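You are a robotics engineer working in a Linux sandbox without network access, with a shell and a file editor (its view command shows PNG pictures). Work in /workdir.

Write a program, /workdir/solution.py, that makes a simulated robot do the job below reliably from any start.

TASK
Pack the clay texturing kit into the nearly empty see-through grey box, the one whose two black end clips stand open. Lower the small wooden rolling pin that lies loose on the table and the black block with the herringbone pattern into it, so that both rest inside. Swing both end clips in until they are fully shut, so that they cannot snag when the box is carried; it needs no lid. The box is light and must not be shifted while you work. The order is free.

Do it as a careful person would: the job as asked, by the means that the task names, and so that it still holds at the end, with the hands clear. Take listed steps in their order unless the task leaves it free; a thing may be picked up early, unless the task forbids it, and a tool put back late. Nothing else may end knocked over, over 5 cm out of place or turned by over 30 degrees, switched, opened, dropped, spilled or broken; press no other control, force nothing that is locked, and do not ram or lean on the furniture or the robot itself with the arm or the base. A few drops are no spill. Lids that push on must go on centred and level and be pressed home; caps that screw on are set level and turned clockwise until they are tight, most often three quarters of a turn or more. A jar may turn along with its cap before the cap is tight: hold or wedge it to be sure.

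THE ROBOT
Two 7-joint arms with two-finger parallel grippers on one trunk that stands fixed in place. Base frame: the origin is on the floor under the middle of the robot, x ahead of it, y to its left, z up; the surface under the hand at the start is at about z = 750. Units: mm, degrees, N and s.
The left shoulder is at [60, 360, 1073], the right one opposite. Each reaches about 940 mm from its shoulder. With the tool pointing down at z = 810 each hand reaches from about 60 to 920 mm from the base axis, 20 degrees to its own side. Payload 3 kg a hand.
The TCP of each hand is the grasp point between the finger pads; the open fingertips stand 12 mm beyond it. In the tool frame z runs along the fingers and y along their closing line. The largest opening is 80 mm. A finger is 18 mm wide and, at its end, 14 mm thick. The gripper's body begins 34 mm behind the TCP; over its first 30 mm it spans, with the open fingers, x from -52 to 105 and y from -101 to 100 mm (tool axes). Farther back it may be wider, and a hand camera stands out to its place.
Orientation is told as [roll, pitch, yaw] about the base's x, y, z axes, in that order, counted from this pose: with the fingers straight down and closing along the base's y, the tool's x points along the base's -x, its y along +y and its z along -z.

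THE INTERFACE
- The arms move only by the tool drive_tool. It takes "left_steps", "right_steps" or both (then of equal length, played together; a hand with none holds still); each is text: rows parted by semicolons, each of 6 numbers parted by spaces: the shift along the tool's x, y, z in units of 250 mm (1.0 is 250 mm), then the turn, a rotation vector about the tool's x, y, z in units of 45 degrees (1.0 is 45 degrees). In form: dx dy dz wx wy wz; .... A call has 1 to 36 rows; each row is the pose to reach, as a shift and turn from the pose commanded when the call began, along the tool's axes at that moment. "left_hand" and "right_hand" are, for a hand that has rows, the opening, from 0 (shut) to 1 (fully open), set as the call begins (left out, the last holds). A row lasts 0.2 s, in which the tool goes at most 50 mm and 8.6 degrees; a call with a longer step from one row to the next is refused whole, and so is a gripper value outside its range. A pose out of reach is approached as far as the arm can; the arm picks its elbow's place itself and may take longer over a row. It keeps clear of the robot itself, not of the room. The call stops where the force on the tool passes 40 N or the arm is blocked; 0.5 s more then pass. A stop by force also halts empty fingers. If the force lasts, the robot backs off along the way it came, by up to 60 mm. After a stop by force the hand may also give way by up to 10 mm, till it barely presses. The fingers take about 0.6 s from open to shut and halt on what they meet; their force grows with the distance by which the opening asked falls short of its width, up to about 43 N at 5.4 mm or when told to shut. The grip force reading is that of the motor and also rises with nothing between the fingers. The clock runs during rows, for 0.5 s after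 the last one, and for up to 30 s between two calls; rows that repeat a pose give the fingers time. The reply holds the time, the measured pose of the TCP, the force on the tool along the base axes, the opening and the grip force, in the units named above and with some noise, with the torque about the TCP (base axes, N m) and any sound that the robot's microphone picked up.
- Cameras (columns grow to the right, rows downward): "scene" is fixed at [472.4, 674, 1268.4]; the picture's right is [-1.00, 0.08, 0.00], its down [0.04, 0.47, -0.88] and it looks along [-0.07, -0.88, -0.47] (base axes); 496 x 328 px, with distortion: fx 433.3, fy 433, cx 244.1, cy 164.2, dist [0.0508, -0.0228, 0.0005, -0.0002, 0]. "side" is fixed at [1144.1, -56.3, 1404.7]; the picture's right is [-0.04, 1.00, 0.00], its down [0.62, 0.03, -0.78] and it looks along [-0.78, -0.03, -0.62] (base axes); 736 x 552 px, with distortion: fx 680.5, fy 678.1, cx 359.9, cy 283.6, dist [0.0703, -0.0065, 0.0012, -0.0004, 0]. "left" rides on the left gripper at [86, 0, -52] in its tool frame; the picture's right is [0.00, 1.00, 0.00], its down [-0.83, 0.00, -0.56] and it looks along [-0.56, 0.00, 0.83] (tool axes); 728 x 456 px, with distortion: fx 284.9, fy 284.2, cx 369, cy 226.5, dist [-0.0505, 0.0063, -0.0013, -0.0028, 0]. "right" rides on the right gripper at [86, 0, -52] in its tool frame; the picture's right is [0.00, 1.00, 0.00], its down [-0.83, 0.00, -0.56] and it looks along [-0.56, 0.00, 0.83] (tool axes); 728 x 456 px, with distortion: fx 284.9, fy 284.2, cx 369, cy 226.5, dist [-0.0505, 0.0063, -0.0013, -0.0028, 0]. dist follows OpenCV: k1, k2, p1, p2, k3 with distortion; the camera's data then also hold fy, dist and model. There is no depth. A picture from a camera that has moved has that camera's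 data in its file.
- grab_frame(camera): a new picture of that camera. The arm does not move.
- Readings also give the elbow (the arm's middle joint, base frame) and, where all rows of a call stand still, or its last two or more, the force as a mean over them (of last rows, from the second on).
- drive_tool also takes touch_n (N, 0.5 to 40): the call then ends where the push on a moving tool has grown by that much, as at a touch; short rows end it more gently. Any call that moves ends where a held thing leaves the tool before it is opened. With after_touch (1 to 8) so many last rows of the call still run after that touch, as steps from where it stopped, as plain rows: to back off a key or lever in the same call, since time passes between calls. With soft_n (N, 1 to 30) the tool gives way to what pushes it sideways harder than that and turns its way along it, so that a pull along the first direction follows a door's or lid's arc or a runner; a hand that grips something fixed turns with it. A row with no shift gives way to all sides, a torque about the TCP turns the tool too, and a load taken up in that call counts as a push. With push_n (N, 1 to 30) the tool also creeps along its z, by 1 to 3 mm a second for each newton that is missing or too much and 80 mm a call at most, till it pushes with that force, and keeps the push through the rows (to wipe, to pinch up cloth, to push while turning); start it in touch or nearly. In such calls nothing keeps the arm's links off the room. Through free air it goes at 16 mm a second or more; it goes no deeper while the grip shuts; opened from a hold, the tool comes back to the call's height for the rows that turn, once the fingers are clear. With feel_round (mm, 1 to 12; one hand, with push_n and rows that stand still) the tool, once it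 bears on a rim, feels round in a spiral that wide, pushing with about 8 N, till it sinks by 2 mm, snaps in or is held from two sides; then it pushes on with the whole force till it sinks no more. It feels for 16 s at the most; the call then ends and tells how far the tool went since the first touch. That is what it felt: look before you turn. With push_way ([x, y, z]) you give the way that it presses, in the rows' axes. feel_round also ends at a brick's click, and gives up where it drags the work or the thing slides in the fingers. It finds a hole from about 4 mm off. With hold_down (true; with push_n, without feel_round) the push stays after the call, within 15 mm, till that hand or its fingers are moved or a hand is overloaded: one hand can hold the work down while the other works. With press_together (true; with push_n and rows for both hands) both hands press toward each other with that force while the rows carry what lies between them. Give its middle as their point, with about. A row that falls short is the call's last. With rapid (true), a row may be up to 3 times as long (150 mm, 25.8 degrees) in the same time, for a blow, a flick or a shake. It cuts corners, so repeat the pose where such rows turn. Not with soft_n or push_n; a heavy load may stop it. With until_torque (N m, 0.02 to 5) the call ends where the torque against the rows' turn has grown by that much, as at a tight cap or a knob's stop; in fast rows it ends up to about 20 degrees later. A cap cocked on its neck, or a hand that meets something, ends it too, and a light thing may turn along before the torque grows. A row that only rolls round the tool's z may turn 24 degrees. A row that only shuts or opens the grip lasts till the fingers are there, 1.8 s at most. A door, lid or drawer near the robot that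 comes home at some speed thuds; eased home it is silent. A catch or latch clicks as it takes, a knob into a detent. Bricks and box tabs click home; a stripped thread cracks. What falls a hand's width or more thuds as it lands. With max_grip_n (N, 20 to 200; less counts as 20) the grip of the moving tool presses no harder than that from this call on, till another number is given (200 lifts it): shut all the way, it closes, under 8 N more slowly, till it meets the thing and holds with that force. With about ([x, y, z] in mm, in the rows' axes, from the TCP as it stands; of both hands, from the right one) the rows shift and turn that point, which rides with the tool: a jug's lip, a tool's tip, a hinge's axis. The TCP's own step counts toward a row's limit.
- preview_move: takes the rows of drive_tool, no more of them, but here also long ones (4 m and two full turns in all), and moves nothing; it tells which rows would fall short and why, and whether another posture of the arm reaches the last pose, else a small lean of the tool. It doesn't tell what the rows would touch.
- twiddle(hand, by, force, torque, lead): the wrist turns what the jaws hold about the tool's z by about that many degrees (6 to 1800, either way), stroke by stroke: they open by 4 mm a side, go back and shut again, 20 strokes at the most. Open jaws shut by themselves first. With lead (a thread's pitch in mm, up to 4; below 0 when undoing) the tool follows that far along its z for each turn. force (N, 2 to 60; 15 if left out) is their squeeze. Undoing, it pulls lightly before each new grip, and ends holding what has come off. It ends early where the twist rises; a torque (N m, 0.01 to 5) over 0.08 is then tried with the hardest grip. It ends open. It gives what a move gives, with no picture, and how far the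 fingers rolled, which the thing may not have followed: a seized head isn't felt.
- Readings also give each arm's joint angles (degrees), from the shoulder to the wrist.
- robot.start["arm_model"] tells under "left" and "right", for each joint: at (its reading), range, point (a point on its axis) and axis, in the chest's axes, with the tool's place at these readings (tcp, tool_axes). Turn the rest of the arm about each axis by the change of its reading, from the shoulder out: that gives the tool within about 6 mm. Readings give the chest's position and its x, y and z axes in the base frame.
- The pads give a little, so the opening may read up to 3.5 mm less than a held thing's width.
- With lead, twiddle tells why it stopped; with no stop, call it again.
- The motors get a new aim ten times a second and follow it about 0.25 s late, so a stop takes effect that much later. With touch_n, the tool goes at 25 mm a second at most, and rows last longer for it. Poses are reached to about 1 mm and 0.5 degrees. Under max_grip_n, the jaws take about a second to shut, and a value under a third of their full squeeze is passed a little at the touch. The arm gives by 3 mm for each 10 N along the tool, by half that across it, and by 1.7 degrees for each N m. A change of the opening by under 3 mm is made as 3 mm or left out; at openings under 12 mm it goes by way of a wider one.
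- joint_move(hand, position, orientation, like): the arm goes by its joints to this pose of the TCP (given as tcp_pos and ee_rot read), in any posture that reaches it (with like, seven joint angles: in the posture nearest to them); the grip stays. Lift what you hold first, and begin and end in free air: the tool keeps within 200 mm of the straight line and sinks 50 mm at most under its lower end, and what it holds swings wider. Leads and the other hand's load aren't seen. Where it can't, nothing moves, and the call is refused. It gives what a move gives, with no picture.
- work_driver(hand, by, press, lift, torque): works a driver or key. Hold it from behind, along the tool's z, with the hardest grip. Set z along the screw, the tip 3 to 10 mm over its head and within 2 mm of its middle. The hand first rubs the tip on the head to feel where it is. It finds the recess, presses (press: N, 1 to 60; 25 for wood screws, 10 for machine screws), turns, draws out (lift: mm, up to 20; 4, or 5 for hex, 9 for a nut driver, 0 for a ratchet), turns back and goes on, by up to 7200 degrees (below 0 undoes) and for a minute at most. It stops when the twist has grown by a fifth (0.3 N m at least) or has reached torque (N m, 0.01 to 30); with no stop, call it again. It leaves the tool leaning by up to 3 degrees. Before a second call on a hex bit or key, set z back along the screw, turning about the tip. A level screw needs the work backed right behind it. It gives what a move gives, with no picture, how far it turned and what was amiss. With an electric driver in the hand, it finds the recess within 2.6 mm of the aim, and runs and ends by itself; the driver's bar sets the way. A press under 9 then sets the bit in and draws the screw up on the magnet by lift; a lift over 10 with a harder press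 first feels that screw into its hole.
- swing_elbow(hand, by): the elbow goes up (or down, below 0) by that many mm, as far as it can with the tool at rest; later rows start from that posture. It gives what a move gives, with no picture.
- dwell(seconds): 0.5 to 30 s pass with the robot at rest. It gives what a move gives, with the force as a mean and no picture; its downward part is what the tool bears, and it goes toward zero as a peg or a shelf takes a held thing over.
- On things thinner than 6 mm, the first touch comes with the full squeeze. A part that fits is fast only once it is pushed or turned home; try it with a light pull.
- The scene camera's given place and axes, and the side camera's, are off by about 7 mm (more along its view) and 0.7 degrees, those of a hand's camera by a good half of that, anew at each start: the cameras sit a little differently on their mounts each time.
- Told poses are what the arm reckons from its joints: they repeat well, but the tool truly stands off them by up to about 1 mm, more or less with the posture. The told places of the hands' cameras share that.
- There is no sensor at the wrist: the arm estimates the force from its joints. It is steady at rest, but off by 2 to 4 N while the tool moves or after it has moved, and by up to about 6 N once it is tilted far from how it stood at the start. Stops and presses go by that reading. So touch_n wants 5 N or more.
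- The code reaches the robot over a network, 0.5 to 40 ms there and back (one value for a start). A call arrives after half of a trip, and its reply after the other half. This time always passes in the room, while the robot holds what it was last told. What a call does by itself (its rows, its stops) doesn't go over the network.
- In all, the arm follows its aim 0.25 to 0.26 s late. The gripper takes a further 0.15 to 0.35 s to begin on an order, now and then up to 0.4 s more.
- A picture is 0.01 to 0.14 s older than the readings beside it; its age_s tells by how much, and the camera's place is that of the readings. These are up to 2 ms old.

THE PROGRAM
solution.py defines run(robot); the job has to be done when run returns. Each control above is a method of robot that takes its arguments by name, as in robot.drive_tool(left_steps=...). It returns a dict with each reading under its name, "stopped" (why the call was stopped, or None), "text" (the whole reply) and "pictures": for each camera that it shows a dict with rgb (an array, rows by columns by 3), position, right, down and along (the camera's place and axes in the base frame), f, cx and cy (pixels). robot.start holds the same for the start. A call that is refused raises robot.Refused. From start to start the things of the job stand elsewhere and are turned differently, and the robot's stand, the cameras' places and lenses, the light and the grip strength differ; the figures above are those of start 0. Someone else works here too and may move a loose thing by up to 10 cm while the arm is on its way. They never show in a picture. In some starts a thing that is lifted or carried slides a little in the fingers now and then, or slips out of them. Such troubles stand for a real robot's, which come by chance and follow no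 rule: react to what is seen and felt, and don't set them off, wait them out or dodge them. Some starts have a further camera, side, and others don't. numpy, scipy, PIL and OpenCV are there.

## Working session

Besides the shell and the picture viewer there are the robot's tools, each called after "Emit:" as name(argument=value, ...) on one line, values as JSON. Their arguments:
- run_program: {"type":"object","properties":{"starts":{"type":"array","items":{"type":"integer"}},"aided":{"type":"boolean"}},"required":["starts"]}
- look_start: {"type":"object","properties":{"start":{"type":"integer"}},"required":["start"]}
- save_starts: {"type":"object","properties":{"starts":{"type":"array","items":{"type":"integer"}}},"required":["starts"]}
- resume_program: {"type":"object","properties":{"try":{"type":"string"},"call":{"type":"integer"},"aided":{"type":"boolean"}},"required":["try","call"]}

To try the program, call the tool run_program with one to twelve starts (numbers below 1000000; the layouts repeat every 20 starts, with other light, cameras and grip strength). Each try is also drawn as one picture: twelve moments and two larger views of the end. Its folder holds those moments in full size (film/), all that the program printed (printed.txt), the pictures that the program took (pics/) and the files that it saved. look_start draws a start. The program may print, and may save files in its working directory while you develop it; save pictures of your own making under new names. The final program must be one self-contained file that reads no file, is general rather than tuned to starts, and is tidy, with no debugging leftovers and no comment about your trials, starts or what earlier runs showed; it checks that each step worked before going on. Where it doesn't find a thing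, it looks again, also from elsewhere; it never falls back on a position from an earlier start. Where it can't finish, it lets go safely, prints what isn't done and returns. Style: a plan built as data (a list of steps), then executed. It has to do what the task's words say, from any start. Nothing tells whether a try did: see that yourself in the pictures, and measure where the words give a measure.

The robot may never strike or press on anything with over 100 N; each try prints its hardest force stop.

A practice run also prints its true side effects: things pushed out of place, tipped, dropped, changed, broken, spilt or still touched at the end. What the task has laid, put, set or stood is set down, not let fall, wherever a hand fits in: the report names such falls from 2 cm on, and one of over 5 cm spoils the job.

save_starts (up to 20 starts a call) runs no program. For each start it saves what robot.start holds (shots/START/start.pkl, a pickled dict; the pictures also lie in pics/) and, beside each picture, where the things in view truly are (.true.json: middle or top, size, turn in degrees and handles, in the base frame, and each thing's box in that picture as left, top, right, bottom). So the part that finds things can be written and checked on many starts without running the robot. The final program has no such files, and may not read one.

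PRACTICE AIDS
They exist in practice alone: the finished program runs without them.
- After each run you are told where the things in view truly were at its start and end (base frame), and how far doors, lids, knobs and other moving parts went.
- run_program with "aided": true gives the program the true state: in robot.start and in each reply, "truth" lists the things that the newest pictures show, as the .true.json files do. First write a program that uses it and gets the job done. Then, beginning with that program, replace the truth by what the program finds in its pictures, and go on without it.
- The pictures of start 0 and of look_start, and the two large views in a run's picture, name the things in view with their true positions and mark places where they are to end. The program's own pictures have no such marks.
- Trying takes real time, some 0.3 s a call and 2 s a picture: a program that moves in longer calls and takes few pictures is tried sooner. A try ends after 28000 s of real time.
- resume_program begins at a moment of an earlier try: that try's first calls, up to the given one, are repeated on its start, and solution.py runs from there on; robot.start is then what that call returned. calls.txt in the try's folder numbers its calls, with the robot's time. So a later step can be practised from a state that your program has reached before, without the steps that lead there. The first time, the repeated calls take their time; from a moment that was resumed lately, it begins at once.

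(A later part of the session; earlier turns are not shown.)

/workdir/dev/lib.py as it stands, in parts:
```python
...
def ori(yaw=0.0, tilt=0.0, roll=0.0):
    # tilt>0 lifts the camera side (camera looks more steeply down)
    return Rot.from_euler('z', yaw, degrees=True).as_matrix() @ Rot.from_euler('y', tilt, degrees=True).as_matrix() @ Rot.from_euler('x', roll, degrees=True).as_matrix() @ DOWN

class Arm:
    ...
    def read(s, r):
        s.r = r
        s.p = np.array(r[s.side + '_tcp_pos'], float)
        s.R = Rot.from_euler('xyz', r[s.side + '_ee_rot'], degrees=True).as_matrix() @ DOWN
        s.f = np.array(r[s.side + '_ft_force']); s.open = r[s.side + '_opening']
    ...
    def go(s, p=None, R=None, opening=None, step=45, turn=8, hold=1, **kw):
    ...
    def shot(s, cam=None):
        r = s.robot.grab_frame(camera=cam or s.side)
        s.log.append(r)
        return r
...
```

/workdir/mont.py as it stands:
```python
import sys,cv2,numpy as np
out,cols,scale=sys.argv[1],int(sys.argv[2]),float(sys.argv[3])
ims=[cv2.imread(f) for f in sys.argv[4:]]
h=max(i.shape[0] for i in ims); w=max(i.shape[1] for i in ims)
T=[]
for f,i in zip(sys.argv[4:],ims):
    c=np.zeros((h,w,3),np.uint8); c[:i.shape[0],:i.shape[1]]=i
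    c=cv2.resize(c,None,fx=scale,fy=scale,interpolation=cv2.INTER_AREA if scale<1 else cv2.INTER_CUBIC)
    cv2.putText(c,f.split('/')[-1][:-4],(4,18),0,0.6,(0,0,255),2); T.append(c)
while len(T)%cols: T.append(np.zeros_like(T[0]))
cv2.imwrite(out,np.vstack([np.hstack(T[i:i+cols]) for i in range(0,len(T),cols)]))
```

```bash
cd /workdir; sed -e 's/ J \[[^]]*\]//' -e "s/, None)/)/g; s/\.0\b//g; s/('den roller', /R/; s/('spares box', /B/; s/('tern block', /K/; s/('front clip', /F/; s/(' back clip', /Bk/; s/ None \[\] {}//" runs/003_start0/printed.txt | grep -v "joints allow a turn about the tool's z of: \[[-0-9., ]*\]\"\]" | cut -c1-400 | uniq
```

```text
left go [ 450.  450. 1100.] -> [ 449.7  450.1 1099.7] [-0.1, 0, 0] F [1.5 0.4 0.3] open 80.1 0.2
right go [ 690. -205.  900.] -> [ 690.1 -204.4  899.3] [-0.1, -0.2, -89.8] F [ 0.7 -0.4 -0.9] open 55 0.1
   T [R[690, -175, 766], -90, 0), B[500, 50, 791], 0, 0), K[520, -250, 786], -90, 0), F[500, -101, 821], 60.4), Bk[500, 201, 821], 60.4)]
{'stopped': None, 'text': 'right hand would fall short: row 2, 3 (row 2: the arm is stretched; short by 469 mm and 0 degrees; another posture of the arm reaches the last pose)', 'right hand would fall short': 'row 2, 3 (row 2: the arm is stretched; short by 469 mm and 0 degrees; another posture of the arm reaches the last pose)', 'truth': [{'name': 'thick wooden roller', 'centre': [690, -175, 766]
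right go [ 690. -205.  772.] -> [ 690.4 -204.5  771.5] [-0.1, -0.2, -89.7] F [ 0.7 -1.3 -1. ] open 55 0.1
   T [R[690, -175, 766], -90, 0), B[500, 50, 791], 0, 0), K[520, -250, 786], -90, 0), F[500, -101, 821], 60.4), Bk[500, 201, 821], 60.4)]
right go [ 690. -205.  772.] -> [ 690.4 -204.5  771.6] [-0.1, -0.2, -90.1] F [ 0.9 -1.6 -0.7] open 31.7 42.9
   X []
   T [R[690, -175, 766], -90, 0), B[500, 50, 791], 0, 0), K[520, -250, 786], -90, 0), F[500, -101, 821], 60.4), Bk[500, 201, 821], 60.4)]
right go [ 690. -205.  880.] -> [ 690.  -204.7  879.8] [-0.1, -0.2, -90.1] F [ 0.3 -0.8 -0.7] open 31.7 43.1
   T [R[690, -175, 874], -90, 0), B[500, 50, 791], 0, 0), K[520, -250, 786], -90, 0), F[500, -101, 821], 60.4), Bk[500, 201, 821], 60.4)]
[0.2, -0.8, -0.6]
right go [530.  60. 880.] -> [530.3  60.4 879.7] [0.1, -0.2, -0.2] F [-0.7  0.3 -0.7] open 31.7 42.7
   T [R[501, 61, 874], 0, 0), B[500, 50, 791], 0, 0), K[520, -250, 786], -90, 0), F[500, -101, 821], 60.4), Bk[500, 201, 821], 60.4)]
right go [530.  60. 800.] -> [530.7  60.2 799.8] [0.1, -0.2, -0.3] F [-0.6 -0.6 -0.5] open 31.7 43.2
   T [R[501, 60, 794], 0, 0), B[500, 50, 791], 0, 0), K[520, -250, 786], -90, 0), F[500, -101, 821], 60.4), Bk[500, 201, 821], 60.4)]
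   T [R[501, 61, 794], 0, 0), B[500, 50, 791], 0, 0), K[520, -250, 786], -90, 0), F[500, -101, 821], 60.4), Bk[500, 201, 821], 60.4)]
right go [530.  60. 770.] -> [531.3  60.3 775.4] [0, -0.2, -0.3] F [-0.2  0.  -0.3] open 31.7 43 stopped in row 10 (right hand): the force on the tool changed by as much as was asked; the commanded pose now lies on the row's line, as far along as the tool got [] {}
   X ["stopped in row 10 (right hand): the force on the tool changed by as much as was asked; the commanded pose now lies on the row's line, as far along as the tool got"]
   T [R[502, 60, 770], 0, 0), B[500, 50, 791], 0, 0), K[520, -250, 786], -90, 0), F[500, -101, 821], 60.4), Bk[500, 201, 821], 60.4)]
right go [531.3  60.3 775.4] -> [530.1  60.2 775.5] [0.1, -0.2, -0.3] F [-0.2 -0.2 -0.9] open 45.8 0.1
   T [R[501, 60, 770], 0, 0), B[500, 50, 791], 0, 0), K[520, -250, 786], -90, 0), F[500, -101, 821], 60.4), Bk[500, 201, 821], 60.4)]
right go [530.  60. 900.] -> [529.6  59.6 899.6] [0.1, -0.2, -0.3] F [-0.1  0.  -1.3] open 45.8 0
   T [R[501, 60, 770], 0, 0), B[500, 50, 791], 0, 0), K[520, -250, 786], -90, 0), F[500, -101, 821], 60.4), Bk[500, 201, 821], 60.4)]
right go [ 520. -250.  900.] -> [ 521.  -249.9  900.3] [0.1, 0.1, 90.4] F [-0.3  0.5 -1.6] open 79.6 0.1
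   T [R[501, 60, 770], 0, 0), B[500, 50, 791], 0, 0), K[520, -250, 786], -90, 0), F[500, -101, 821], 60.4), Bk[500, 201, 821], 60.4)]
right go [ 520. -250.  808.] -> [ 520.7 -250.6  808.1] [0.1, 0.1, 90.3] F [ 0.7  0.4 -1.3] open 79.6 0.1
   T [R[501, 60, 770], 0, 0), B[500, 50, 791], 0, 0), K[520, -250, 786], -90, 0), F[500, -101, 821], 60.4), Bk[500, 201, 821], 60.4)]
right go [ 520. -250.  808.] -> [ 520.7 -250.7  808.2] [0.1, 0.1, 90.3] F [ 0.9  0.1 -1.1] open 70 42.9
   X []
   T [R[501, 60, 770], 0, 0), B[500, 50, 791], 0, 0), K[521, -250, 786], -90, 0), F[500, -101, 821], 60.4), Bk[500, 201, 821], 60.4)]
right go [ 520. -250.  915.] -> [ 520.7 -249.9  914.9] [0.1, 0.1, 90.3] F [ 0.3 -0.9 -3.7] open 70 42.1
   T [R[501, 60, 770], 0, 0), B[500, 50, 791], 0, 0), K[521, -249, 893], -90, 0), F[500, -101, 821], 60.4), Bk[500, 201, 821], 60.4)]
[0.3, -0.9, -3.7]
right go [500.  -5. 915.] -> [499.6  -5.6 915. ] [0.2, 0.3, 0.7] F [-0.6 -1.  -4.2] open 70 42.7
   T [R[501, 60, 770], 0, 0), B[500, 50, 791], 0, 0), K[500, -5, 893], -179, 0), F[500, -101, 821], 60.4), Bk[500, 201, 821], 60.4)]
right go [500.  -5. 830.] -> [499.6  -5.1 830.5] [0.2, 0.3, 0.2] F [ 0.  -0.8 -3.4] open 70 43
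   T [R[501, 60, 770], 0, 0), B[500, 50, 791], 0, 0), K[500, -5, 808], -180, 0), F[500, -101, 821], 60.4), Bk[500, 201, 821], 60.4)]
right go [500.  -5. 805.] -> [500.2  -5.3 812. ] [0, 0.1, 0.1] F [-0.2  0.  -4.3] open 70 43.3 stopped in row 10 (right hand): the force on the tool changed by as much as was asked; the commanded pose now lies on the row's line, as far along as the tool got [] {}
   X ["stopped in row 10 (right hand): the force on the tool changed by as much as was asked; the commanded pose now lies on the row's line, as far along as the tool got"]
   T [R[501, 60, 770], 0, 0), B[500, 50, 791], 0, 0), K[501, -5, 790], 180, 0), F[500, -101, 821], 60.4), Bk[500, 201, 821], 60.4)]
right go [500.2  -5.3 812. ] -> [500.2  -5.3 812. ] [0, 0.1, 0.1] F [-0.4  0.1 -1.1] open 79 0
   T [R[501, 60, 770], 0, 0), B[500, 50, 791], 0, 0), K[501, -5, 790], 180, 0), F[500, -101, 821], 60.4), Bk[500, 201, 821], 60.5)]
right go [500.  -5. 900.] -> [499.7  -4.9 899.8] [0, 0.1, 0.1] F [ 0.  -0.7 -0.5] open 79 0
   T [R[501, 60, 770], 0, 0), B[500, 50, 791], 0, 0), K[501, -5, 790], 180, 0), F[500, -101, 821], 60.4), Bk[500, 201, 821], 60.5)]
right go [500.  -94.5 900. ] -> [500.2 -94.9 900.1] [0.1, 0.1, 0.1] F [-0.5 -0.5 -0.5] open 44 0.2
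   T [R[501, 60, 770], 0, 0), B[500, 50, 791], 0, 0), K[501, -5, 790], 180, 0), F[500, -101, 821], 60.4), Bk[500, 201, 821], 60.5)]
right go [500.  -94.5 832. ] -> [500.5 -94.3 832.2] [0, 0.1, 0.1] F [-1.1  0.  -0.7] open 44 0.1
   T [R[501, 60, 770], 0, 0), B[500, 50, 791], 0, 0), K[501, -5, 790], 180, 0), F[500, -101, 821], 60.4), Bk[500, 201, 821], 60.5)]
right go [500.  -91.5 832. ] -> [499.8 -91.3 832.4] [0, 0.1, 0.1] F [-0.6 -0.3  0.2] open 44 0.1
right go [500.  -91.5 832. ] -> [499.7 -91.3 832.6] [-0.9, 0.1, 0.1] F [-0.8  0.2  0.7] open 37.4 40.3 stopped in row 3 (right hand): the held thing left the tool; the commanded pose is now the measured one [] {}
   X ['stopped in row 3 (right hand): the held thing left the tool; the commanded pose is now the measured one']
   T [R[501, 62, 770], 0, 0), B[500, 52, 791], 0, 0), K[501, -4, 790], 180, 0), F[500, -99, 821], 59), Bk[500, 202, 821], 60.7)]
right go [500.  -88.5 833. ] -> [499.8 -88.9 832.9] [-1.7, 0.1, 0.1] F [-1.4 -2.3  0. ] open 37.2 38.9
right go [500.  -88.5 833. ] -> [499.7 -88.9 832.9] [-1.7, 0, 0.1] F [ 0.2  0.4 -1.1] open 37.2 42.6
   X []
   T [R[501, 64, 770], 0, 0), B[500, 54, 791], 0, 0), K[501, -2, 790], 180, 0), F[500, -97, 821], 56.7), Bk[500, 205, 822], 60.8)]
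right go [500.  -85.5 834. ] -> [500.2 -86.3 833.6] [-0.7, 0.2, 0.1] F [-0.2  0.   0.2] open 32.3 0 stopped in row 2 (right hand): the held thing left the tool; the commanded pose is now the measured one [] {}
right go [500.2 -86.3 833.6] -> [500.  -85.7 833.6] [-0.7, 0.2, 0.1] F [0.7 1.4 0.1] open 26.4 1.4
   X []
   T [R[501, 62, 770], 0, 0), B[501, 52, 791], 0, 0), K[501, -4, 790], 180, 0), F[501, -91, 828], 16.6), Bk[500, 203, 820], 61.4)]
right go [500. -83. 834.] -> [500.1 -82.4 833.4] [-0.7, 0.2, 0.1] F [ 0.6 -0.2  0. ] open 26.4 0 None [] {'heard': 'click'}
right go [500. -83. 834.] -> [500.1 -82.4 833.4] [-0.7, 0.2, 0.1] F [ 0.6 -0.2 -0.1] open 21.3 0.1
   X []
   T [R[501, 62, 770], 0, 0), B[501, 52, 791], 0, 0), K[501, -4, 790], 180, 0), F[501, -87, 829], 0), Bk[500, 203, 820], 61.4)]
right go [500. -81. 834.] -> [500.4 -81.2 833.7] [-0.8, 0.2, 0.1] F [ 1.1 -1.  -0.4] open 21.3 0.2
right go [500. -81. 834.] -> [500.4 -81.4 833.8] [-0.4, 0.2, 0.1] F [ 0.8 -1.  -0.6] open 18.9 16.5
   X []
   T [R[501, 63, 770], 0, 0), B[501, 52, 791], 0, 0), K[501, -3, 790], 180, 0), F[501, -86, 829], -0), Bk[500, 203, 820], 61.7)]
right go [500. -79. 834.] -> [500.  -78.7 833.6] [-0.3, 0.2, 0.1] F [-0.5  0.9 -0.9] open 18.9 21.1
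right go [500. -79. 834.] -> [500.  -78.7 833.6] [-0.3, 0.2, 0.1] F [ 0.3 -1.1 -0.6] open 18.7 43
   X []
   T [R[501, 66, 770], 0, 0), B[501, 55, 791], 0, 0), K[501, -1, 790], 180, 0), F[501, -83, 829], -0), Bk[500, 206, 820], 61.9)]
right go [500. -79. 834.] -> [500.  -78.6 833.6] [-0.8, 0.2, 0.1] F [ 0.1 -0.1 -0.7] open 25.5 0.1
   T [R[501, 66, 770], 0, 0), B[501, 55, 791], 0, 0), K[501, -1, 790], 180, 0), F[501, -83, 829], 0), Bk[500, 206, 820], 61.9)]
right go [500. -79. 950.] -> [499.5 -78.7 949.9] [-0.8, 0.2, 0.1] F [ 0.4 -0.1 -0.9] open 25.5 0
   T [R[501, 66, 770], 0, 0), B[501, 55, 791], 0, 0), K[501, -1, 790], 180, 0), F[501, -83, 829], 0), Bk[500, 206, 820], 61.9)]
right go [ 500. -250. 1000.] -> [ 500.2 -249.8 1000. ] [-0.7, 0.3, 0.1] F [ 0.1  1.  -1.9] open 25.5 0
left go [500.  194.5 900. ] -> [499.5 194.5 899.1] [0, 0, -0.1] F [ 0.4 -0.8  1.5] open 44 0.2
   T [R[501, 66, 770], 0, 0), B[501, 55, 791], 0, 0), K[501, -1, 790], 180, 0), F[501, -83, 829], 0), Bk[500, 206, 820], 61.9)]
left go [500.  194.5 832. ] -> [499.2 194.9 831.6] [0, 0, 0] F [1.5 1.6 1.4] open 44.2 0.9
   T [R[501, 65, 770], 0, 0), B[500, 55, 791], 0, 0), K[501, -1, 790], 180, 0), F[501, -84, 829], 0), Bk[500, 206, 818], 69.1)]
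left go [500.  191.5 832. ] -> [500.  191.9 831.8] [0, 0, -0.1] F [0.9 1.7 0.5] open 44 0.7
left go [500.  191.5 832. ] -> [500.  191.5 831.9] [0.5, 0, 0] F [ 1.9  0.5 -1. ] open 37.8 40.3 stopped in row 3 (left hand): the held thing left the tool; the commanded pose is now the measured one [] {}
   X ["left joints allow a turn about the tool's z of: [270, -140]", 'stopped in row 3 (left hand): the held thing left the tool; the commanded pose is now the measured one']
   T [R[501, 60, 770], 0, 0), B[500, 49, 791], 0, 0), K[501, -6, 790], 180, 0), F[501, -89, 829], 0), Bk[500, 201, 819], 68.3)]
left go [500.  188.5 833. ] -> [499.5 188.9 832.1] [1.3, 0.1, 0.1] F [-0.3  3.  -1.5] open 37.8 40.4
left go [500.  188.5 833. ] -> [499.4 188.5 833.1] [1.3, 0, 0] F [0.2 2.8 1.2] open 37.8 39.9
   T [R[501, 57, 770], 0, 0), B[500, 46, 791], 0, 0), K[501, -9, 790], 180, 0), F[500, -92, 829], 0), Bk[500, 197, 820], 67.4)]
left go [500.  185.5 834. ] -> [499.7 185.8 834.2] [1.3, 0, 0] F [ 0.7  1.7 -0.1] open 37.8 40.7
left go [500.  185.5 834. ] -> [499.7 185.8 834.1] [1.3, 0, 0] F [ 0.8  1.4 -0.4] open 37.8 40.6
   T [R[501, 55, 771], 0, 0), B[500, 43, 792], 0, 0), K[501, -11, 790], 180, 0), F[500, -95, 829], 0), Bk[500, 195, 821], 67.8)]
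left go [500. 183. 834.] -> [499.8 182.8 833.8] [1.3, 0, 0.1] F [0.6 2.4 0.5] open 37.8 40.2
left go [500. 183. 834.] -> [499.8 182.8 833.8] [1.3, 0, 0] F [1.  2.3 0.2] open 37.8 40.3
   T [R[501, 52, 770], 0, 0), B[500, 40, 792], 0, 0), K[501, -14, 790], 180, 0), F[501, -98, 829], 0), Bk[500, 192, 821], 67.7)]
left go [500. 181. 834.] -> [499.7 181.2 833.5] [1.3, 0, 0] F [1.8 2.6 0. ] open 37.8 40.2
left go [500. 181. 834.] -> [499.7 181.2 833.5] [1.3, 0, 0] F [ 1.5  2.3 -0.2] open 37.8 39.9
   T [R[501, 50, 770], 0, 0), B[500, 39, 792], 0, 0), K[501, -16, 790], 180, 0), F[500, -100, 829], 0), Bk[500, 190, 821], 67.6)]
left go [500. 179. 834.] -> [499.8 178.6 833.3] [1.3, 0, 0] F [-0.2  2.3  0.1] open 37.8 40.4
left go [500. 179. 834.] -> [499.9 178.6 833.3] [1.3, 0, 0] F [-0.2  1.4  0. ] open 37.8 40
   T [R[501, 48, 770], 0, 0), B[501, 36, 792], 0, 0), K[501, -18, 790], 180, 0), F[501, -102, 829], 0), Bk[500, 188, 820], 67.5)]
left go [500. 179. 834.] -> [499.9 178.6 833.3] [1.3, 0, 0] F [-0.1  1.3 -0.4] open 37.8 39.7
   T [R[501, 48, 770], 0, 0), B[501, 36, 792], 0, 0), K[501, -18, 790], 180, 0), F[501, -102, 829], 0), Bk[500, 188, 820], 67.5)]
left go [500. 179. 950.] -> [499.  179.6 950.3] [1.2, 0.3, -0.2] F [ 0.1 -0.5 -6.6] open 44.7 43.4
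   T [R[499, 59, 816], 0, 176), B[499, 72, 849], 0, 32), K[500, 4, 806], 180, 32), F[498, -65, 808], 0), Bk[499, 192, 941], 120)]
left go [ 500.  350. 1000.] -> [500.  349.5 999.8] [0.8, -0.1, 0] F [ 2.1  1.1 -5.3] open 44.9 42.9
right go [ 560.   50. 1000.] -> [559.4  50.5 999.7] [-0.3, 34.1, -0.1] F [-1.2 -0.5  0.5] open 79.6 0.1
   T [R[501, 227, 867], 0, 177), B[500, 241, 900], 0, 31), K[501, 173, 858], 180, 31), F[500, 104, 861], 0), Bk[501, 362, 990], 120)]
   T [R[501, 228, 867], 0, 177), B[500, 241, 900], 0, 31), K[501, 173, 857], 180, 31), F[500, 104, 861], 0), Bk[501, 362, 990], 120)]
```

View /workdir/runs/003_start0/film.png

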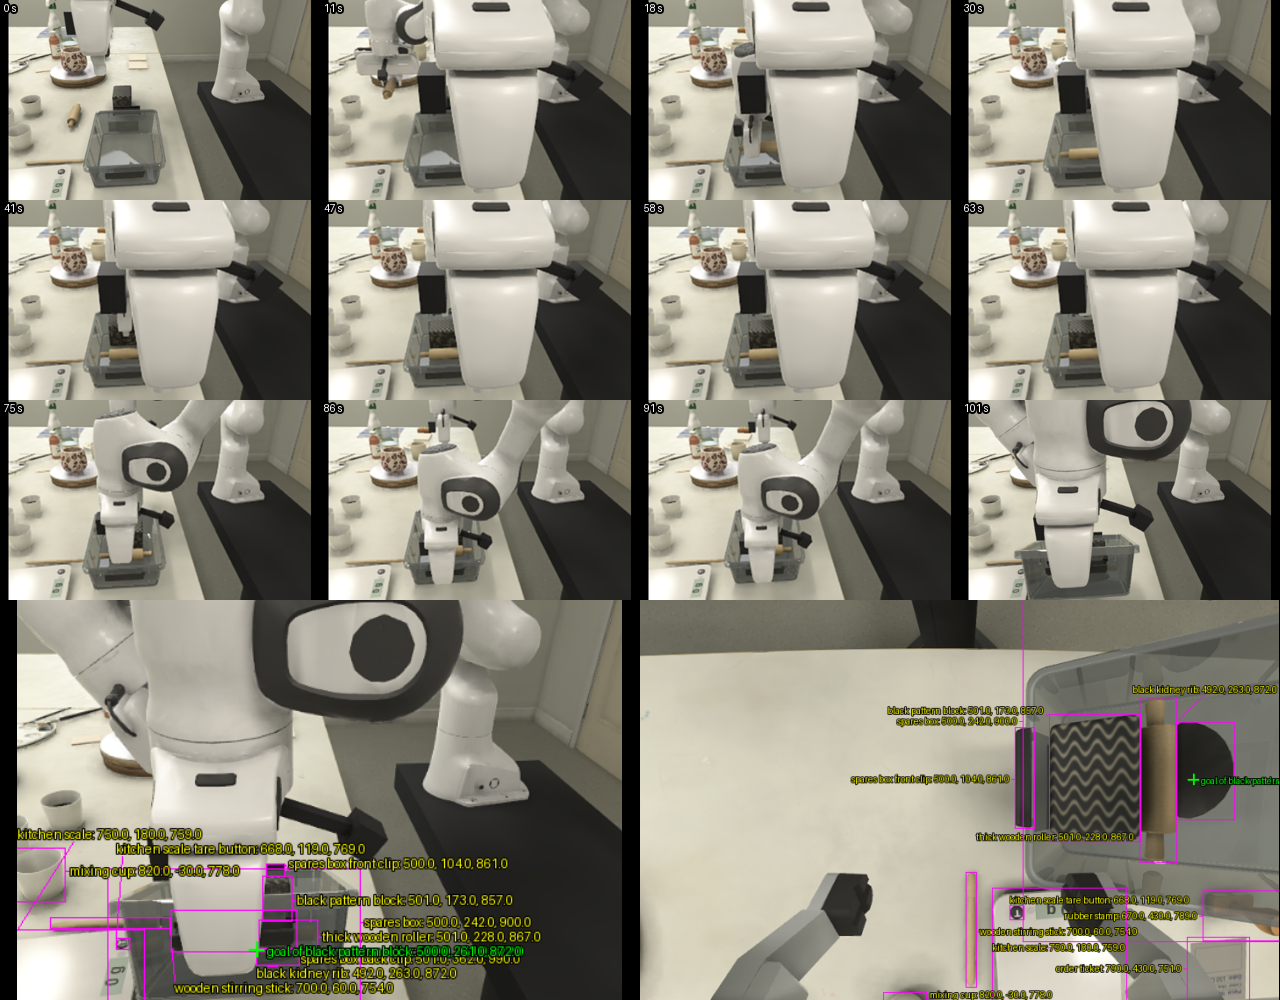

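```bash
cd /workdir; sed -n 38,48p runs/003_start0/calls.txt | tr '\n' ';'; cat > dev/e3.py <<'E'
def show(a, cam=None):
    r = a.shot(cam)
    print('   T', [(t['name'][-10:], t['centre'], t.get('yaw', t.get('now'))) for t in r['truth'] if any(k in t['name'] for k in ('spares',))])
    return r
def run(robot):
    log = []
    R = Arm(robot, 'right', log); L = Arm(robot, 'left', log)
    c = np.array([500, 50, 791.])
    for A, s in ((R, -1), (L, 1)):
        O = ori(90 * s, 45)
        def at(out, up):
            return np.array([c[0], c[1] + s * (137.5 + out), 814 + up]) - O @ [9, 0, 12]
        A.go(at(40, 100), O, 0); show(A)
        A.go(at(40, 0), step=20); show(A); show(A, 'side')
        for q in ((26, 0), (19, 9), (15, 14.5), (13, 18), (11.5, 19), (10.5, 19.5), (9.5, 20), (8.5, 20), (7.5, 20), (6.5, 20), (5.5, 20), (4.5, 20), (3.5, 20)):
            print(q); A.go(at(*q), step=3); show(A)
        A.go(at(30, 25), step=10); show(A)
        A.go(at(60, 130))
    R.go([c[0] + 60, c[1], 1000], ori(0, 34), 80); show(R); show(R, 'side')
    pickle.dump(log, open('log.pkl', 'wb'))
E
cat dev/lib.py dev/e3.py > solution.py; grep -n "" runs/003_start0/calls.txt | sed -n 30,50p
```

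```text
38 43.3 s grab_frame;39 43.4 s grab_frame;40 45.3 s drive_tool;41 45.4 s grab_frame;42 47.1 s drive_tool;43 47.1 s grab_frame;44 48.3 s drive_tool;45 48.3 s grab_frame;46 50.0 s drive_tool;47 50.1 s grab_frame;48 51.0 s drive_tool;30:30 34.1 s drive_tool
31:31 34.1 s grab_frame
32:32 35.7 s dwell
33:33 38.8 s drive_tool
34:34 38.9 s grab_frame
35:35 40.8 s drive_tool
36:36 40.8 s grab_frame
37:37 43.3 s drive_tool
38:38 43.3 s grab_frame
39:39 43.4 s grab_frame
40:40 45.3 s drive_tool
41:41 45.4 s grab_frame
42:42 47.1 s drive_tool
43:43 47.1 s grab_frame
44:44 48.3 s drive_tool
45:45 48.3 s grab_frame
46:46 50.0 s drive_tool
47:47 50.1 s grab_frame
48:48 51.0 s drive_tool
49:49 52.2 s drive_tool
50:50 52.2 s grab_frame
```

Emit:
resume_program(try="003_start0", call=43, aided=true)

```text
start 0: the program ran to its end; ended at 96 s after 71 calls; force stops 0; side effects: none; picture: runs/004_start0/film.png
truly, at the start (base frame, mm): thick wooden roller middle [690.0, -175.0, 766.0], turned -90.0 degrees; spares box middle [500.0, 50.0, 791.0], turned 0.0 degrees; black pattern block middle [520.0, -250.0, 786.0], turned -90.0 degrees; spares box front clip middle [500.0, -101.0, 821.0], turned to 60.4 degrees (shut 0.0, open 120.0); spares box back clip middle [500.0, 201.0, 821.0], turned to 60.4 degrees (shut 0.0, open 120.0); black kidney rib middle [490.0, 118.0, 756.0]; kitchen scale tare button middle [668.0, 119.0, 769.0], slid to -0.0 (shut 0.0, open 2.0); leopard spotted pot middle [747.0, -537.0, 845.0], turned -90.0 degrees; kitchen scale middle [750.0, 180.0, 759.0], turned -86.0 degrees; wooden stirring stick middle [700.0, 60.0, 754.0], turned 0.0 degrees; rubber stamp middle [670.0, 430.0, 789.0], turned -90.0 degrees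; lilac turntable middle [739.0, -554.0, 782.0], turned to -0.0 degrees (shut 0.0, open 360.0)
truly, at the end (base frame, mm): thick wooden roller middle [501.0, 59.0, 770.0], turned 0.0 degrees; spares box middle [500.0, 48.0, 791.0], turned 0.0 degrees; black pattern block middle [501.0, -7.0, 790.0], turned 180.0 degrees; spares box front clip middle [500.0, -90.0, 829.0], turned to 0.0 degrees (shut 0.0, open 120.0); spares box back clip middle [500.0, 186.0, 829.0], turned to 0.0 degrees (shut 0.0, open 120.0); black kidney rib middle [490.0, 116.0, 756.0]; kitchen scale tare button middle [668.0, 119.0, 769.0], slid to -0.0 (shut 0.0, open 2.0); wooden stirring stick middle [700.0, 60.0, 754.0], turned 0.0 degrees; rubber stamp middle [670.0, 430.0, 789.0], turned -90.0 degrees; kitchen scale middle [750.0, 180.0, 759.0], turned -86.0 degrees; mixing cup middle [820.0, -30.0, 778.0], turned -90.0 degrees; order ticket middle [790.0, 430.0, 751.0], its own corners [[725.0, 472.0, 750.0], [730.0, 382.0, 750.0], [855.0, 388.0, 750.0], [850.0, 478.0, 750.0]], 100% lying open
truly, parts that move: spares box front clip turns from 0 (shut) to 120 (open) degrees: 60.4 at the start, 0 to 60.4 on the way, 0 at the end; spares box back clip turns from 0 (shut) to 120 (open) degrees: 60.4 at the start, 0 to 60.7 on the way, 0 at the end; kitchen scale tare button slides from 0 (shut) to 2 (open) mm: -0 at the start, -0 to -0 on the way, -0 at the end; lilac turntable turns from 0 (shut) to 360 (open) degrees: -0 at the start, -0 to -0 on the way, -0 at the end
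ip', [500.0, -87.0, 829.0], 0.0), (' back clip', [500.0, 189.0, 829.0], 0.0)]
(7.5, 20)
left go [500.  209.8 836.1] -> [499.2 209.9 836.4] [-0.1, 45.0, 89.8] F [ 1.3  1.9 -2.1] open 0.0 32.9 J [8.4, 16.0, -0.3, 140.4, 74.7, 46.6, 32.9] None [] {}
   T [('spares box', [500.0, 51.0, 791.0], 0.0), ('front clip', [500.0, -87.0, 829.0], 0.0), (' back clip', [500.0, 189.0, 829.0], 0.0)]
(6.5, 20)
left go [500.  208.8 836.1] -> [499.2 209.1 836.5] [-0.1, 45.0, 89.8] F [ 1.1  1.6 -1.2] open 0.0 32.9 J [8.5, 16.0, -0.2, 140.4, 74.8, 46.5, 33.0] None [] {}
   T [('spares box', [500.0, 51.0, 791.0], 0.0), ('front clip', [500.0, -87.0, 829.0], 0.0), (' back clip', [500.0, 189.0, 829.0], -0.0)]
(5.5, 20)
left go [500.  207.8 836.1] -> [500.  208.6 836.2] [-0.1, 44.9, 89.8] F [ 0.1  4.  -1.9] open 0.0 32.8 J [8.5, 16.1, -0.2, 140.3, 74.8, 46.5, 33.1] None [] {}
   T [('spares box', [500.0, 51.0, 791.0], 0.0), ('front clip', [500.0, -88.0, 829.0], 0.0), (' back clip', [500.0, 189.0, 829.0], -0.0)]
(4.5, 20)
left go [500.  206.8 836.1] -> [500.2 207.3 836.6] [-0.1, 44.9, 89.8] F [ 0.4  4.5 -1.5] open 0.0 32.9 J [8.6, 16.1, -0.1, 140.3, 74.9, 46.4, 33.1] None [] {}
   T [('spares box', [500.0, 49.0, 791.0], 0.0), ('front clip', [500.0, -89.0, 829.0], 0.0), (' back clip', [500.0, 188.0, 829.0], -0.0)]
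(3.5, 20)
left go [500.  205.8 836.1] -> [500.1 206.2 836.6] [-0.1, 45.0, 89.8] F [ 0.8  3.2 -1.3] open 0.0 33.0 J [8.7, 16.1, 0.0, 140.3, 75.0, 46.3, 33.1] None [] {}
   T [('spares box', [500.0, 48.0, 791.0], 0.0), ('front clip', [500.0, -90.0, 829.0], 0.0), (' back clip', [500.0, 186.0, 829.0], -0.0)]
left go [500.  232.3 841.1] -> [499.5 232.4 841.6] [-0.1, 45.0, 89.8] F [-0.2 -0.9  0.3] open 0.0 33.3 J [6.7, 15.0, -1.9, 141.0, 71.9, 48.3, 32.9] None [] {}
   T [('spares box', [500.0, 48.0, 791.0], 0.0), ('front clip', [500.0, -90.0, 829.0], 0.0), (' back clip', [500.0, 186.0, 829.0], 0.0)]
left go [500.  262.3 946.1] -> [499.6 262.  946.4] [-0.1, 44.9, 89.8] F [-0.4 -0.1 -1.9] open 0.0 32.8 J [4.4, -1.0, -5.2, 143.7, 58.1, 56.2, 46.8] None [] {}
right go [ 560.   50. 1000.] -> [ 560.    50.  1000.5] [0.1, 34.0, 0.0] F [-1.1 -0.1  0.2] open 80.1 0.1 J [13.5, 45.2, 31.3, 67.1, 0.3, 98.7, 41.8] None [] {}
   T [('spares box', [500.0, 48.0, 791.0], 0.0), ('front clip', [500.0, -90.0, 829.0], 0.0), (' back clip', [500.0, 186.0, 829.0], 0.0)]
   T [('spares box', [500.0, 48.0, 791.0], 0.0), ('front clip', [500.0, -90.0, 829.0], 0.0), (' back clip', [500.0, 186.0, 829.0], 0.0)]
```

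```bash
cd /workdir; python3 - <<'E'
import re
L=open('runs/004_start0/printed.txt').read()
L=re.sub(r' J \[[^]]*\]','',L); L=L.replace('.0,',',').replace('.0]',']').replace("('spares box', ","B").replace("('front clip', ","F").replace("(' back clip', ","K").replace(' None []','')
L=re.sub(r'\n   T',' T',L); L=re.sub(r'\)\n(right|left) go \[[^]]*\]',')',L); L=re.sub(r'open \S+ \S+','',L)
print(L)
E
ls runs/004_start0/pics/*.png | tr '\n' ' ' | sed 's/runs.004_start0.pics.//g'
python3 - <<'E'
import glob,subprocess
f=sorted(glob.glob('/workdir/runs/004_start0/pics/*right.png')); s=sorted(glob.glob('/workdir/runs/004_start0/pics/*side.png'))
f=f[-17:]
subprocess.run(['python3','/workdir/mont.py','/workdir/pics/m.png','3','0.8',f[0],f[1],f[3],f[5],f[8],f[13],f[15],f[16],s[-3]])
E
```

```text
right go [ 500.  -142.3  916.1] -> [ 500.2 -142.7  916.7] [0.1, 45.2, -89.9] F [ 1.  -1.1  0.2]  {} T [B[500, 50, 791], 0.0), F[500, -101, 821], 60.4), K[500, 201, 821], 60.5)]
right go [ 500.  -142.3  816.1] -> [ 500.2 -142.5  816.5] [0.1, 45.2, -89.8] F [ 1.3 -1.6  1.2]  {} T [B[500, 50, 791], 0.0), F[500, -101, 821], 60.4), K[500, 201, 821], 60.5)] T [B[500, 50, 791], 0.0), F[500, -101, 821], 60.4), K[500, 201, 821], 60.5)]
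(26, 0) -> [ 500.2 -128.6  816.7] [0.1, 45.2, -89.8] F [ 0.7 -1.9  0.2]  {} T [B[500, 50, 791], 0.0), F[500, -101, 821], 60.4), K[500, 201, 821], 60.5)]
(19, 9) -> [ 500.5 -121.9  825.8] [0.1, 45.2, -89.8] F [-0.3 -1.5  1.1]  {} T [B[500, 50, 791], 0.0), F[500, -99, 823], 47.8), K[500, 201, 821], 60.5)]
(15, 14.5) -> [ 499.9 -117.4  830.9] [0.1, 45.1, -89.8] F [ 1.4 -1.4  0.2]  {} T [B[500, 50, 791], 0.0), F[500, -96, 827], 29.3), K[500, 201, 821], 60.5)]
(13, 18) -> [ 500.  -115.8  834.4] [0.1, 45.2, -89.8] F [ 0.2 -1.4  0.1]  {} T [B[500, 50, 791], 0.0), F[500, -94, 827], 21.8), K[500, 201, 821], 60.5)]
(11.5, 19) -> [ 500.5 -114.3  835.5] [0.1, 45.2, -89.8] F [-0.1 -1.   1.1]  {} T [B[500, 50, 791], 0.0), F[500, -93, 828], 17.7), K[500, 201, 821], 60.5)]
(10.5, 19.5) -> [ 500.5 -113.3  836.6] [0.1, 45.2, -89.8] F [-0.5 -1.3  0.5]  {} T [B[500, 50, 791], 0.0), F[500, -92, 828], 13.6), K[500, 201, 821], 60.6)]
(9.5, 20) -> [ 500.6 -112.1  836.5] [0.1, 45.2, -89.8] F [-0.6 -1.4  0.1]  {'heard': 'click'} T [B[500, 50, 791], 0.0), F[500, -88, 829], 0.0), K[500, 201, 821], 60.6)]
(8.5, 20) -> [ 500.6 -111.2  836.4] [0.1, 45.2, -89.8] F [-0.2 -0.6  0.4]  {} T [B[500, 50, 791], 0.0), F[500, -88, 829], 0.0), K[500, 201, 821], 60.6)]
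(7.5, 20) -> [ 500.3 -109.6  836.5] [0.1, 45.2, -89.8] F [ 0.  -1.3  0.9]  {} T [B[500, 50, 791], 0.0), F[500, -88, 829], 0.0), K[500, 201, 821], 60.6)]
(6.5, 20) -> [ 500.5 -108.9  836.4] [0.1, 45.2, -89.8] F [ 0.3 -0.4  1. ]  {} T [B[500, 50, 791], 0.0), F[500, -88, 829], 0.0), K[500, 201, 821], 60.6)]
(5.5, 20) -> [ 500.4 -107.9  836.4] [0.1, 45.2, -89.8] F [ 0.5 -1.5  1.2]  {} T [B[500, 50, 791], 0.0), F[500, -88, 829], -0.0), K[500, 201, 821], 60.6)]
(4.5, 20) -> [ 500.4 -107.4  836.5] [0.1, 45.1, -89.8] F [ 0.2 -2.6  0.9]  {} T [B[500, 50, 791], 0.0), F[500, -88, 829], -0.0), K[500, 201, 821], 60.6)]
(3.5, 20) -> [ 500.6 -106.9  836.6] [0.1, 45.1, -89.8] F [ 0.5 -3.1  0.7]  {} T [B[500, 51, 791], 0.0), F[500, -87, 829], -0.0), K[500, 202, 821], 60.7)]
right go [ 500.  -132.3  841.1] -> [ 500.  -132.4  841.9] [0.1, 45.2, -89.8] F [ 0.5 -0.8  0.6]  {} T [B[500, 51, 791], 0.0), F[500, -87, 829], 0.0), K[500, 202, 821], 60.7)]
right go [ 500.  -162.3  946.1] -> [ 499.9 -162.3  946.4] [0.2, 45.1, -89.8] F [-0.5 -1.4  0.7]  {}
left go [500.  242.3 916.1] -> [499.6 242.2 915.5] [0, 45, 89.9] F [0.9 0.7 0.3]  {} T [B[500, 51, 791], 0.0), F[500, -87, 829], 0.0), K[500, 202, 821], 60.7)]
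left go [500.  242.3 816.1] -> [499.2 241.9 816.4] [-0.1, 45, 89.8] F [-0.9  0.2  1.3]  {} T [B[500, 51, 791], 0.0), F[500, -87, 829], 0.0), K[500, 202, 821], 60.7)] T [B[500, 51, 791], 0.0), F[500, -87, 829], 0.0), K[500, 202, 821], 60.7)]
(26, 0) -> [499.9 228.6 816.6] [-0.1, 45, 89.8] F [ 0.2  2.4 -0.6]  {} T [B[500, 51, 791], 0.0), F[500, -87, 829], 0.0), K[500, 202, 821], 60.7)]
(19, 9) -> [500.2 221.2 825.5] [-0.1, 44.9, 89.8] F [ 0.6  2.7 -1.6]  {} T [B[500, 51, 791], 0.0), F[500, -87, 829], 0.0), K[500, 200, 824], 45.9)]
(15, 14.5) -> [499.9 217.4 830.6] [-0.1, 44.9, 89.8] F [ 1.9  1.4 -1.6]  {} T [B[500, 51, 791], 0.0), F[500, -87, 829], 0.0), K[500, 196, 827], 27.8)]
(13, 18) -> [499.6 215.3 834. ] [-0.1, 45, 89.8] F [ 0.6  1.7 -2.5]  {} T [B[500, 51, 791], 0.0), F[500, -87, 829], 0.0), K[500, 194, 828], 18.3)]
(11.5, 19) -> [499.6 213.9 835.3] [-0.1, 44.9, 89.8] F [ 0.7  1.7 -1.8]  {} T [B[500, 51, 791], 0.0), F[500, -87, 829], 0.0), K[500, 193, 828], 14.0)]
(10.5, 19.5) -> [499.6 213.  835.3] [-0.1, 45, 89.8] F [ 0.2  1.9 -1.6]  {'heard': 'click'} T [B[500, 51, 791], 0.0), F[500, -87, 829], 0.0), K[500, 189, 829], 0.0)]
(9.5, 20) -> [499.5 211.9 836.4] [-0.1, 45, 89.8] F [ 0.8  1.6 -3.2]  {} T [B[500, 51, 791], 0.0), F[500, -87, 829], 0.0), K[500, 189, 829], 0.0)]
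(8.5, 20) -> [499.5 211.  836.3] [-0.1, 45, 89.8] F [ 1.8  1.5 -1.7]  {} T [B[500, 51, 791], 0.0), F[500, -87, 829], 0.0), K[500, 189, 829], 0.0)]
(7.5, 20) -> [499.2 209.9 836.4] [-0.1, 45, 89.8] F [ 1.3  1.9 -2.1]  {} T [B[500, 51, 791], 0.0), F[500, -87, 829], 0.0), K[500, 189, 829], 0.0)]
(6.5, 20) -> [499.2 209.1 836.5] [-0.1, 45, 89.8] F [ 1.1  1.6 -1.2]  {} T [B[500, 51, 791], 0.0), F[500, -87, 829], 0.0), K[500, 189, 829], -0.0)]
(5.5, 20) -> [500.  208.6 836.2] [-0.1, 44.9, 89.8] F [ 0.1  4.  -1.9]  {} T [B[500, 51, 791], 0.0), F[500, -88, 829], 0.0), K[500, 189, 829], -0.0)]
(4.5, 20) -> [500.2 207.3 836.6] [-0.1, 44.9, 89.8] F [ 0.4  4.5 -1.5]  {} T [B[500, 49, 791], 0.0), F[500, -89, 829], 0.0), K[500, 188, 829], -0.0)]
(3.5, 20) -> [500.1 206.2 836.6] [-0.1, 45, 89.8] F [ 0.8  3.2 -1.3]  {} T [B[500, 48, 791], 0.0), F[500, -90, 829], 0.0), K[500, 186, 829], -0.0)]
left go [500.  232.3 841.1] -> [499.5 232.4 841.6] [-0.1, 45, 89.8] F [-0.2 -0.9  0.3]  {} T [B[500, 48, 791], 0.0), F[500, -90, 829], 0.0), K[500, 186, 829], 0.0)]
left go [500.  262.3 946.1] -> [499.6 262.  946.4] [-0.1, 44.9, 89.8] F [-0.4 -0.1 -1.9]  {}
right go [ 560.   50. 1000.] -> [ 560.    50.  1000.5] [0.1, 34, 0] F [-1.1 -0.1  0.2]  {} T [B[500, 48, 791], 0.0), F[500, -90, 829], 0.0), K[500, 186, 829], 0.0)] T [B[500, 48, 791], 0.0), F[500, -90, 829], 0.0), K[500, 186, 829], 0.0)]

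052_right.png 054_right.png 057_right.png 058_side.png 060_right.png 062_right.png 064_right.png 067_right.png 069_right.png 071_right.png 073_right.png 075_right.png 077_right.png 080_right.png 082_right.png 084_right.png 086_right.png 088_right.png 092_left.png 095_left.png 096_side.png 098_left.png 100_left.png 102_left.png 105_left.png 107_left.png 109_left.png 111_left.png 113_left.png 115_left.png 118_left.png 120_left.png 122_left.png 124_left.png 126_left.png 130_right.png 131_side.png 
```

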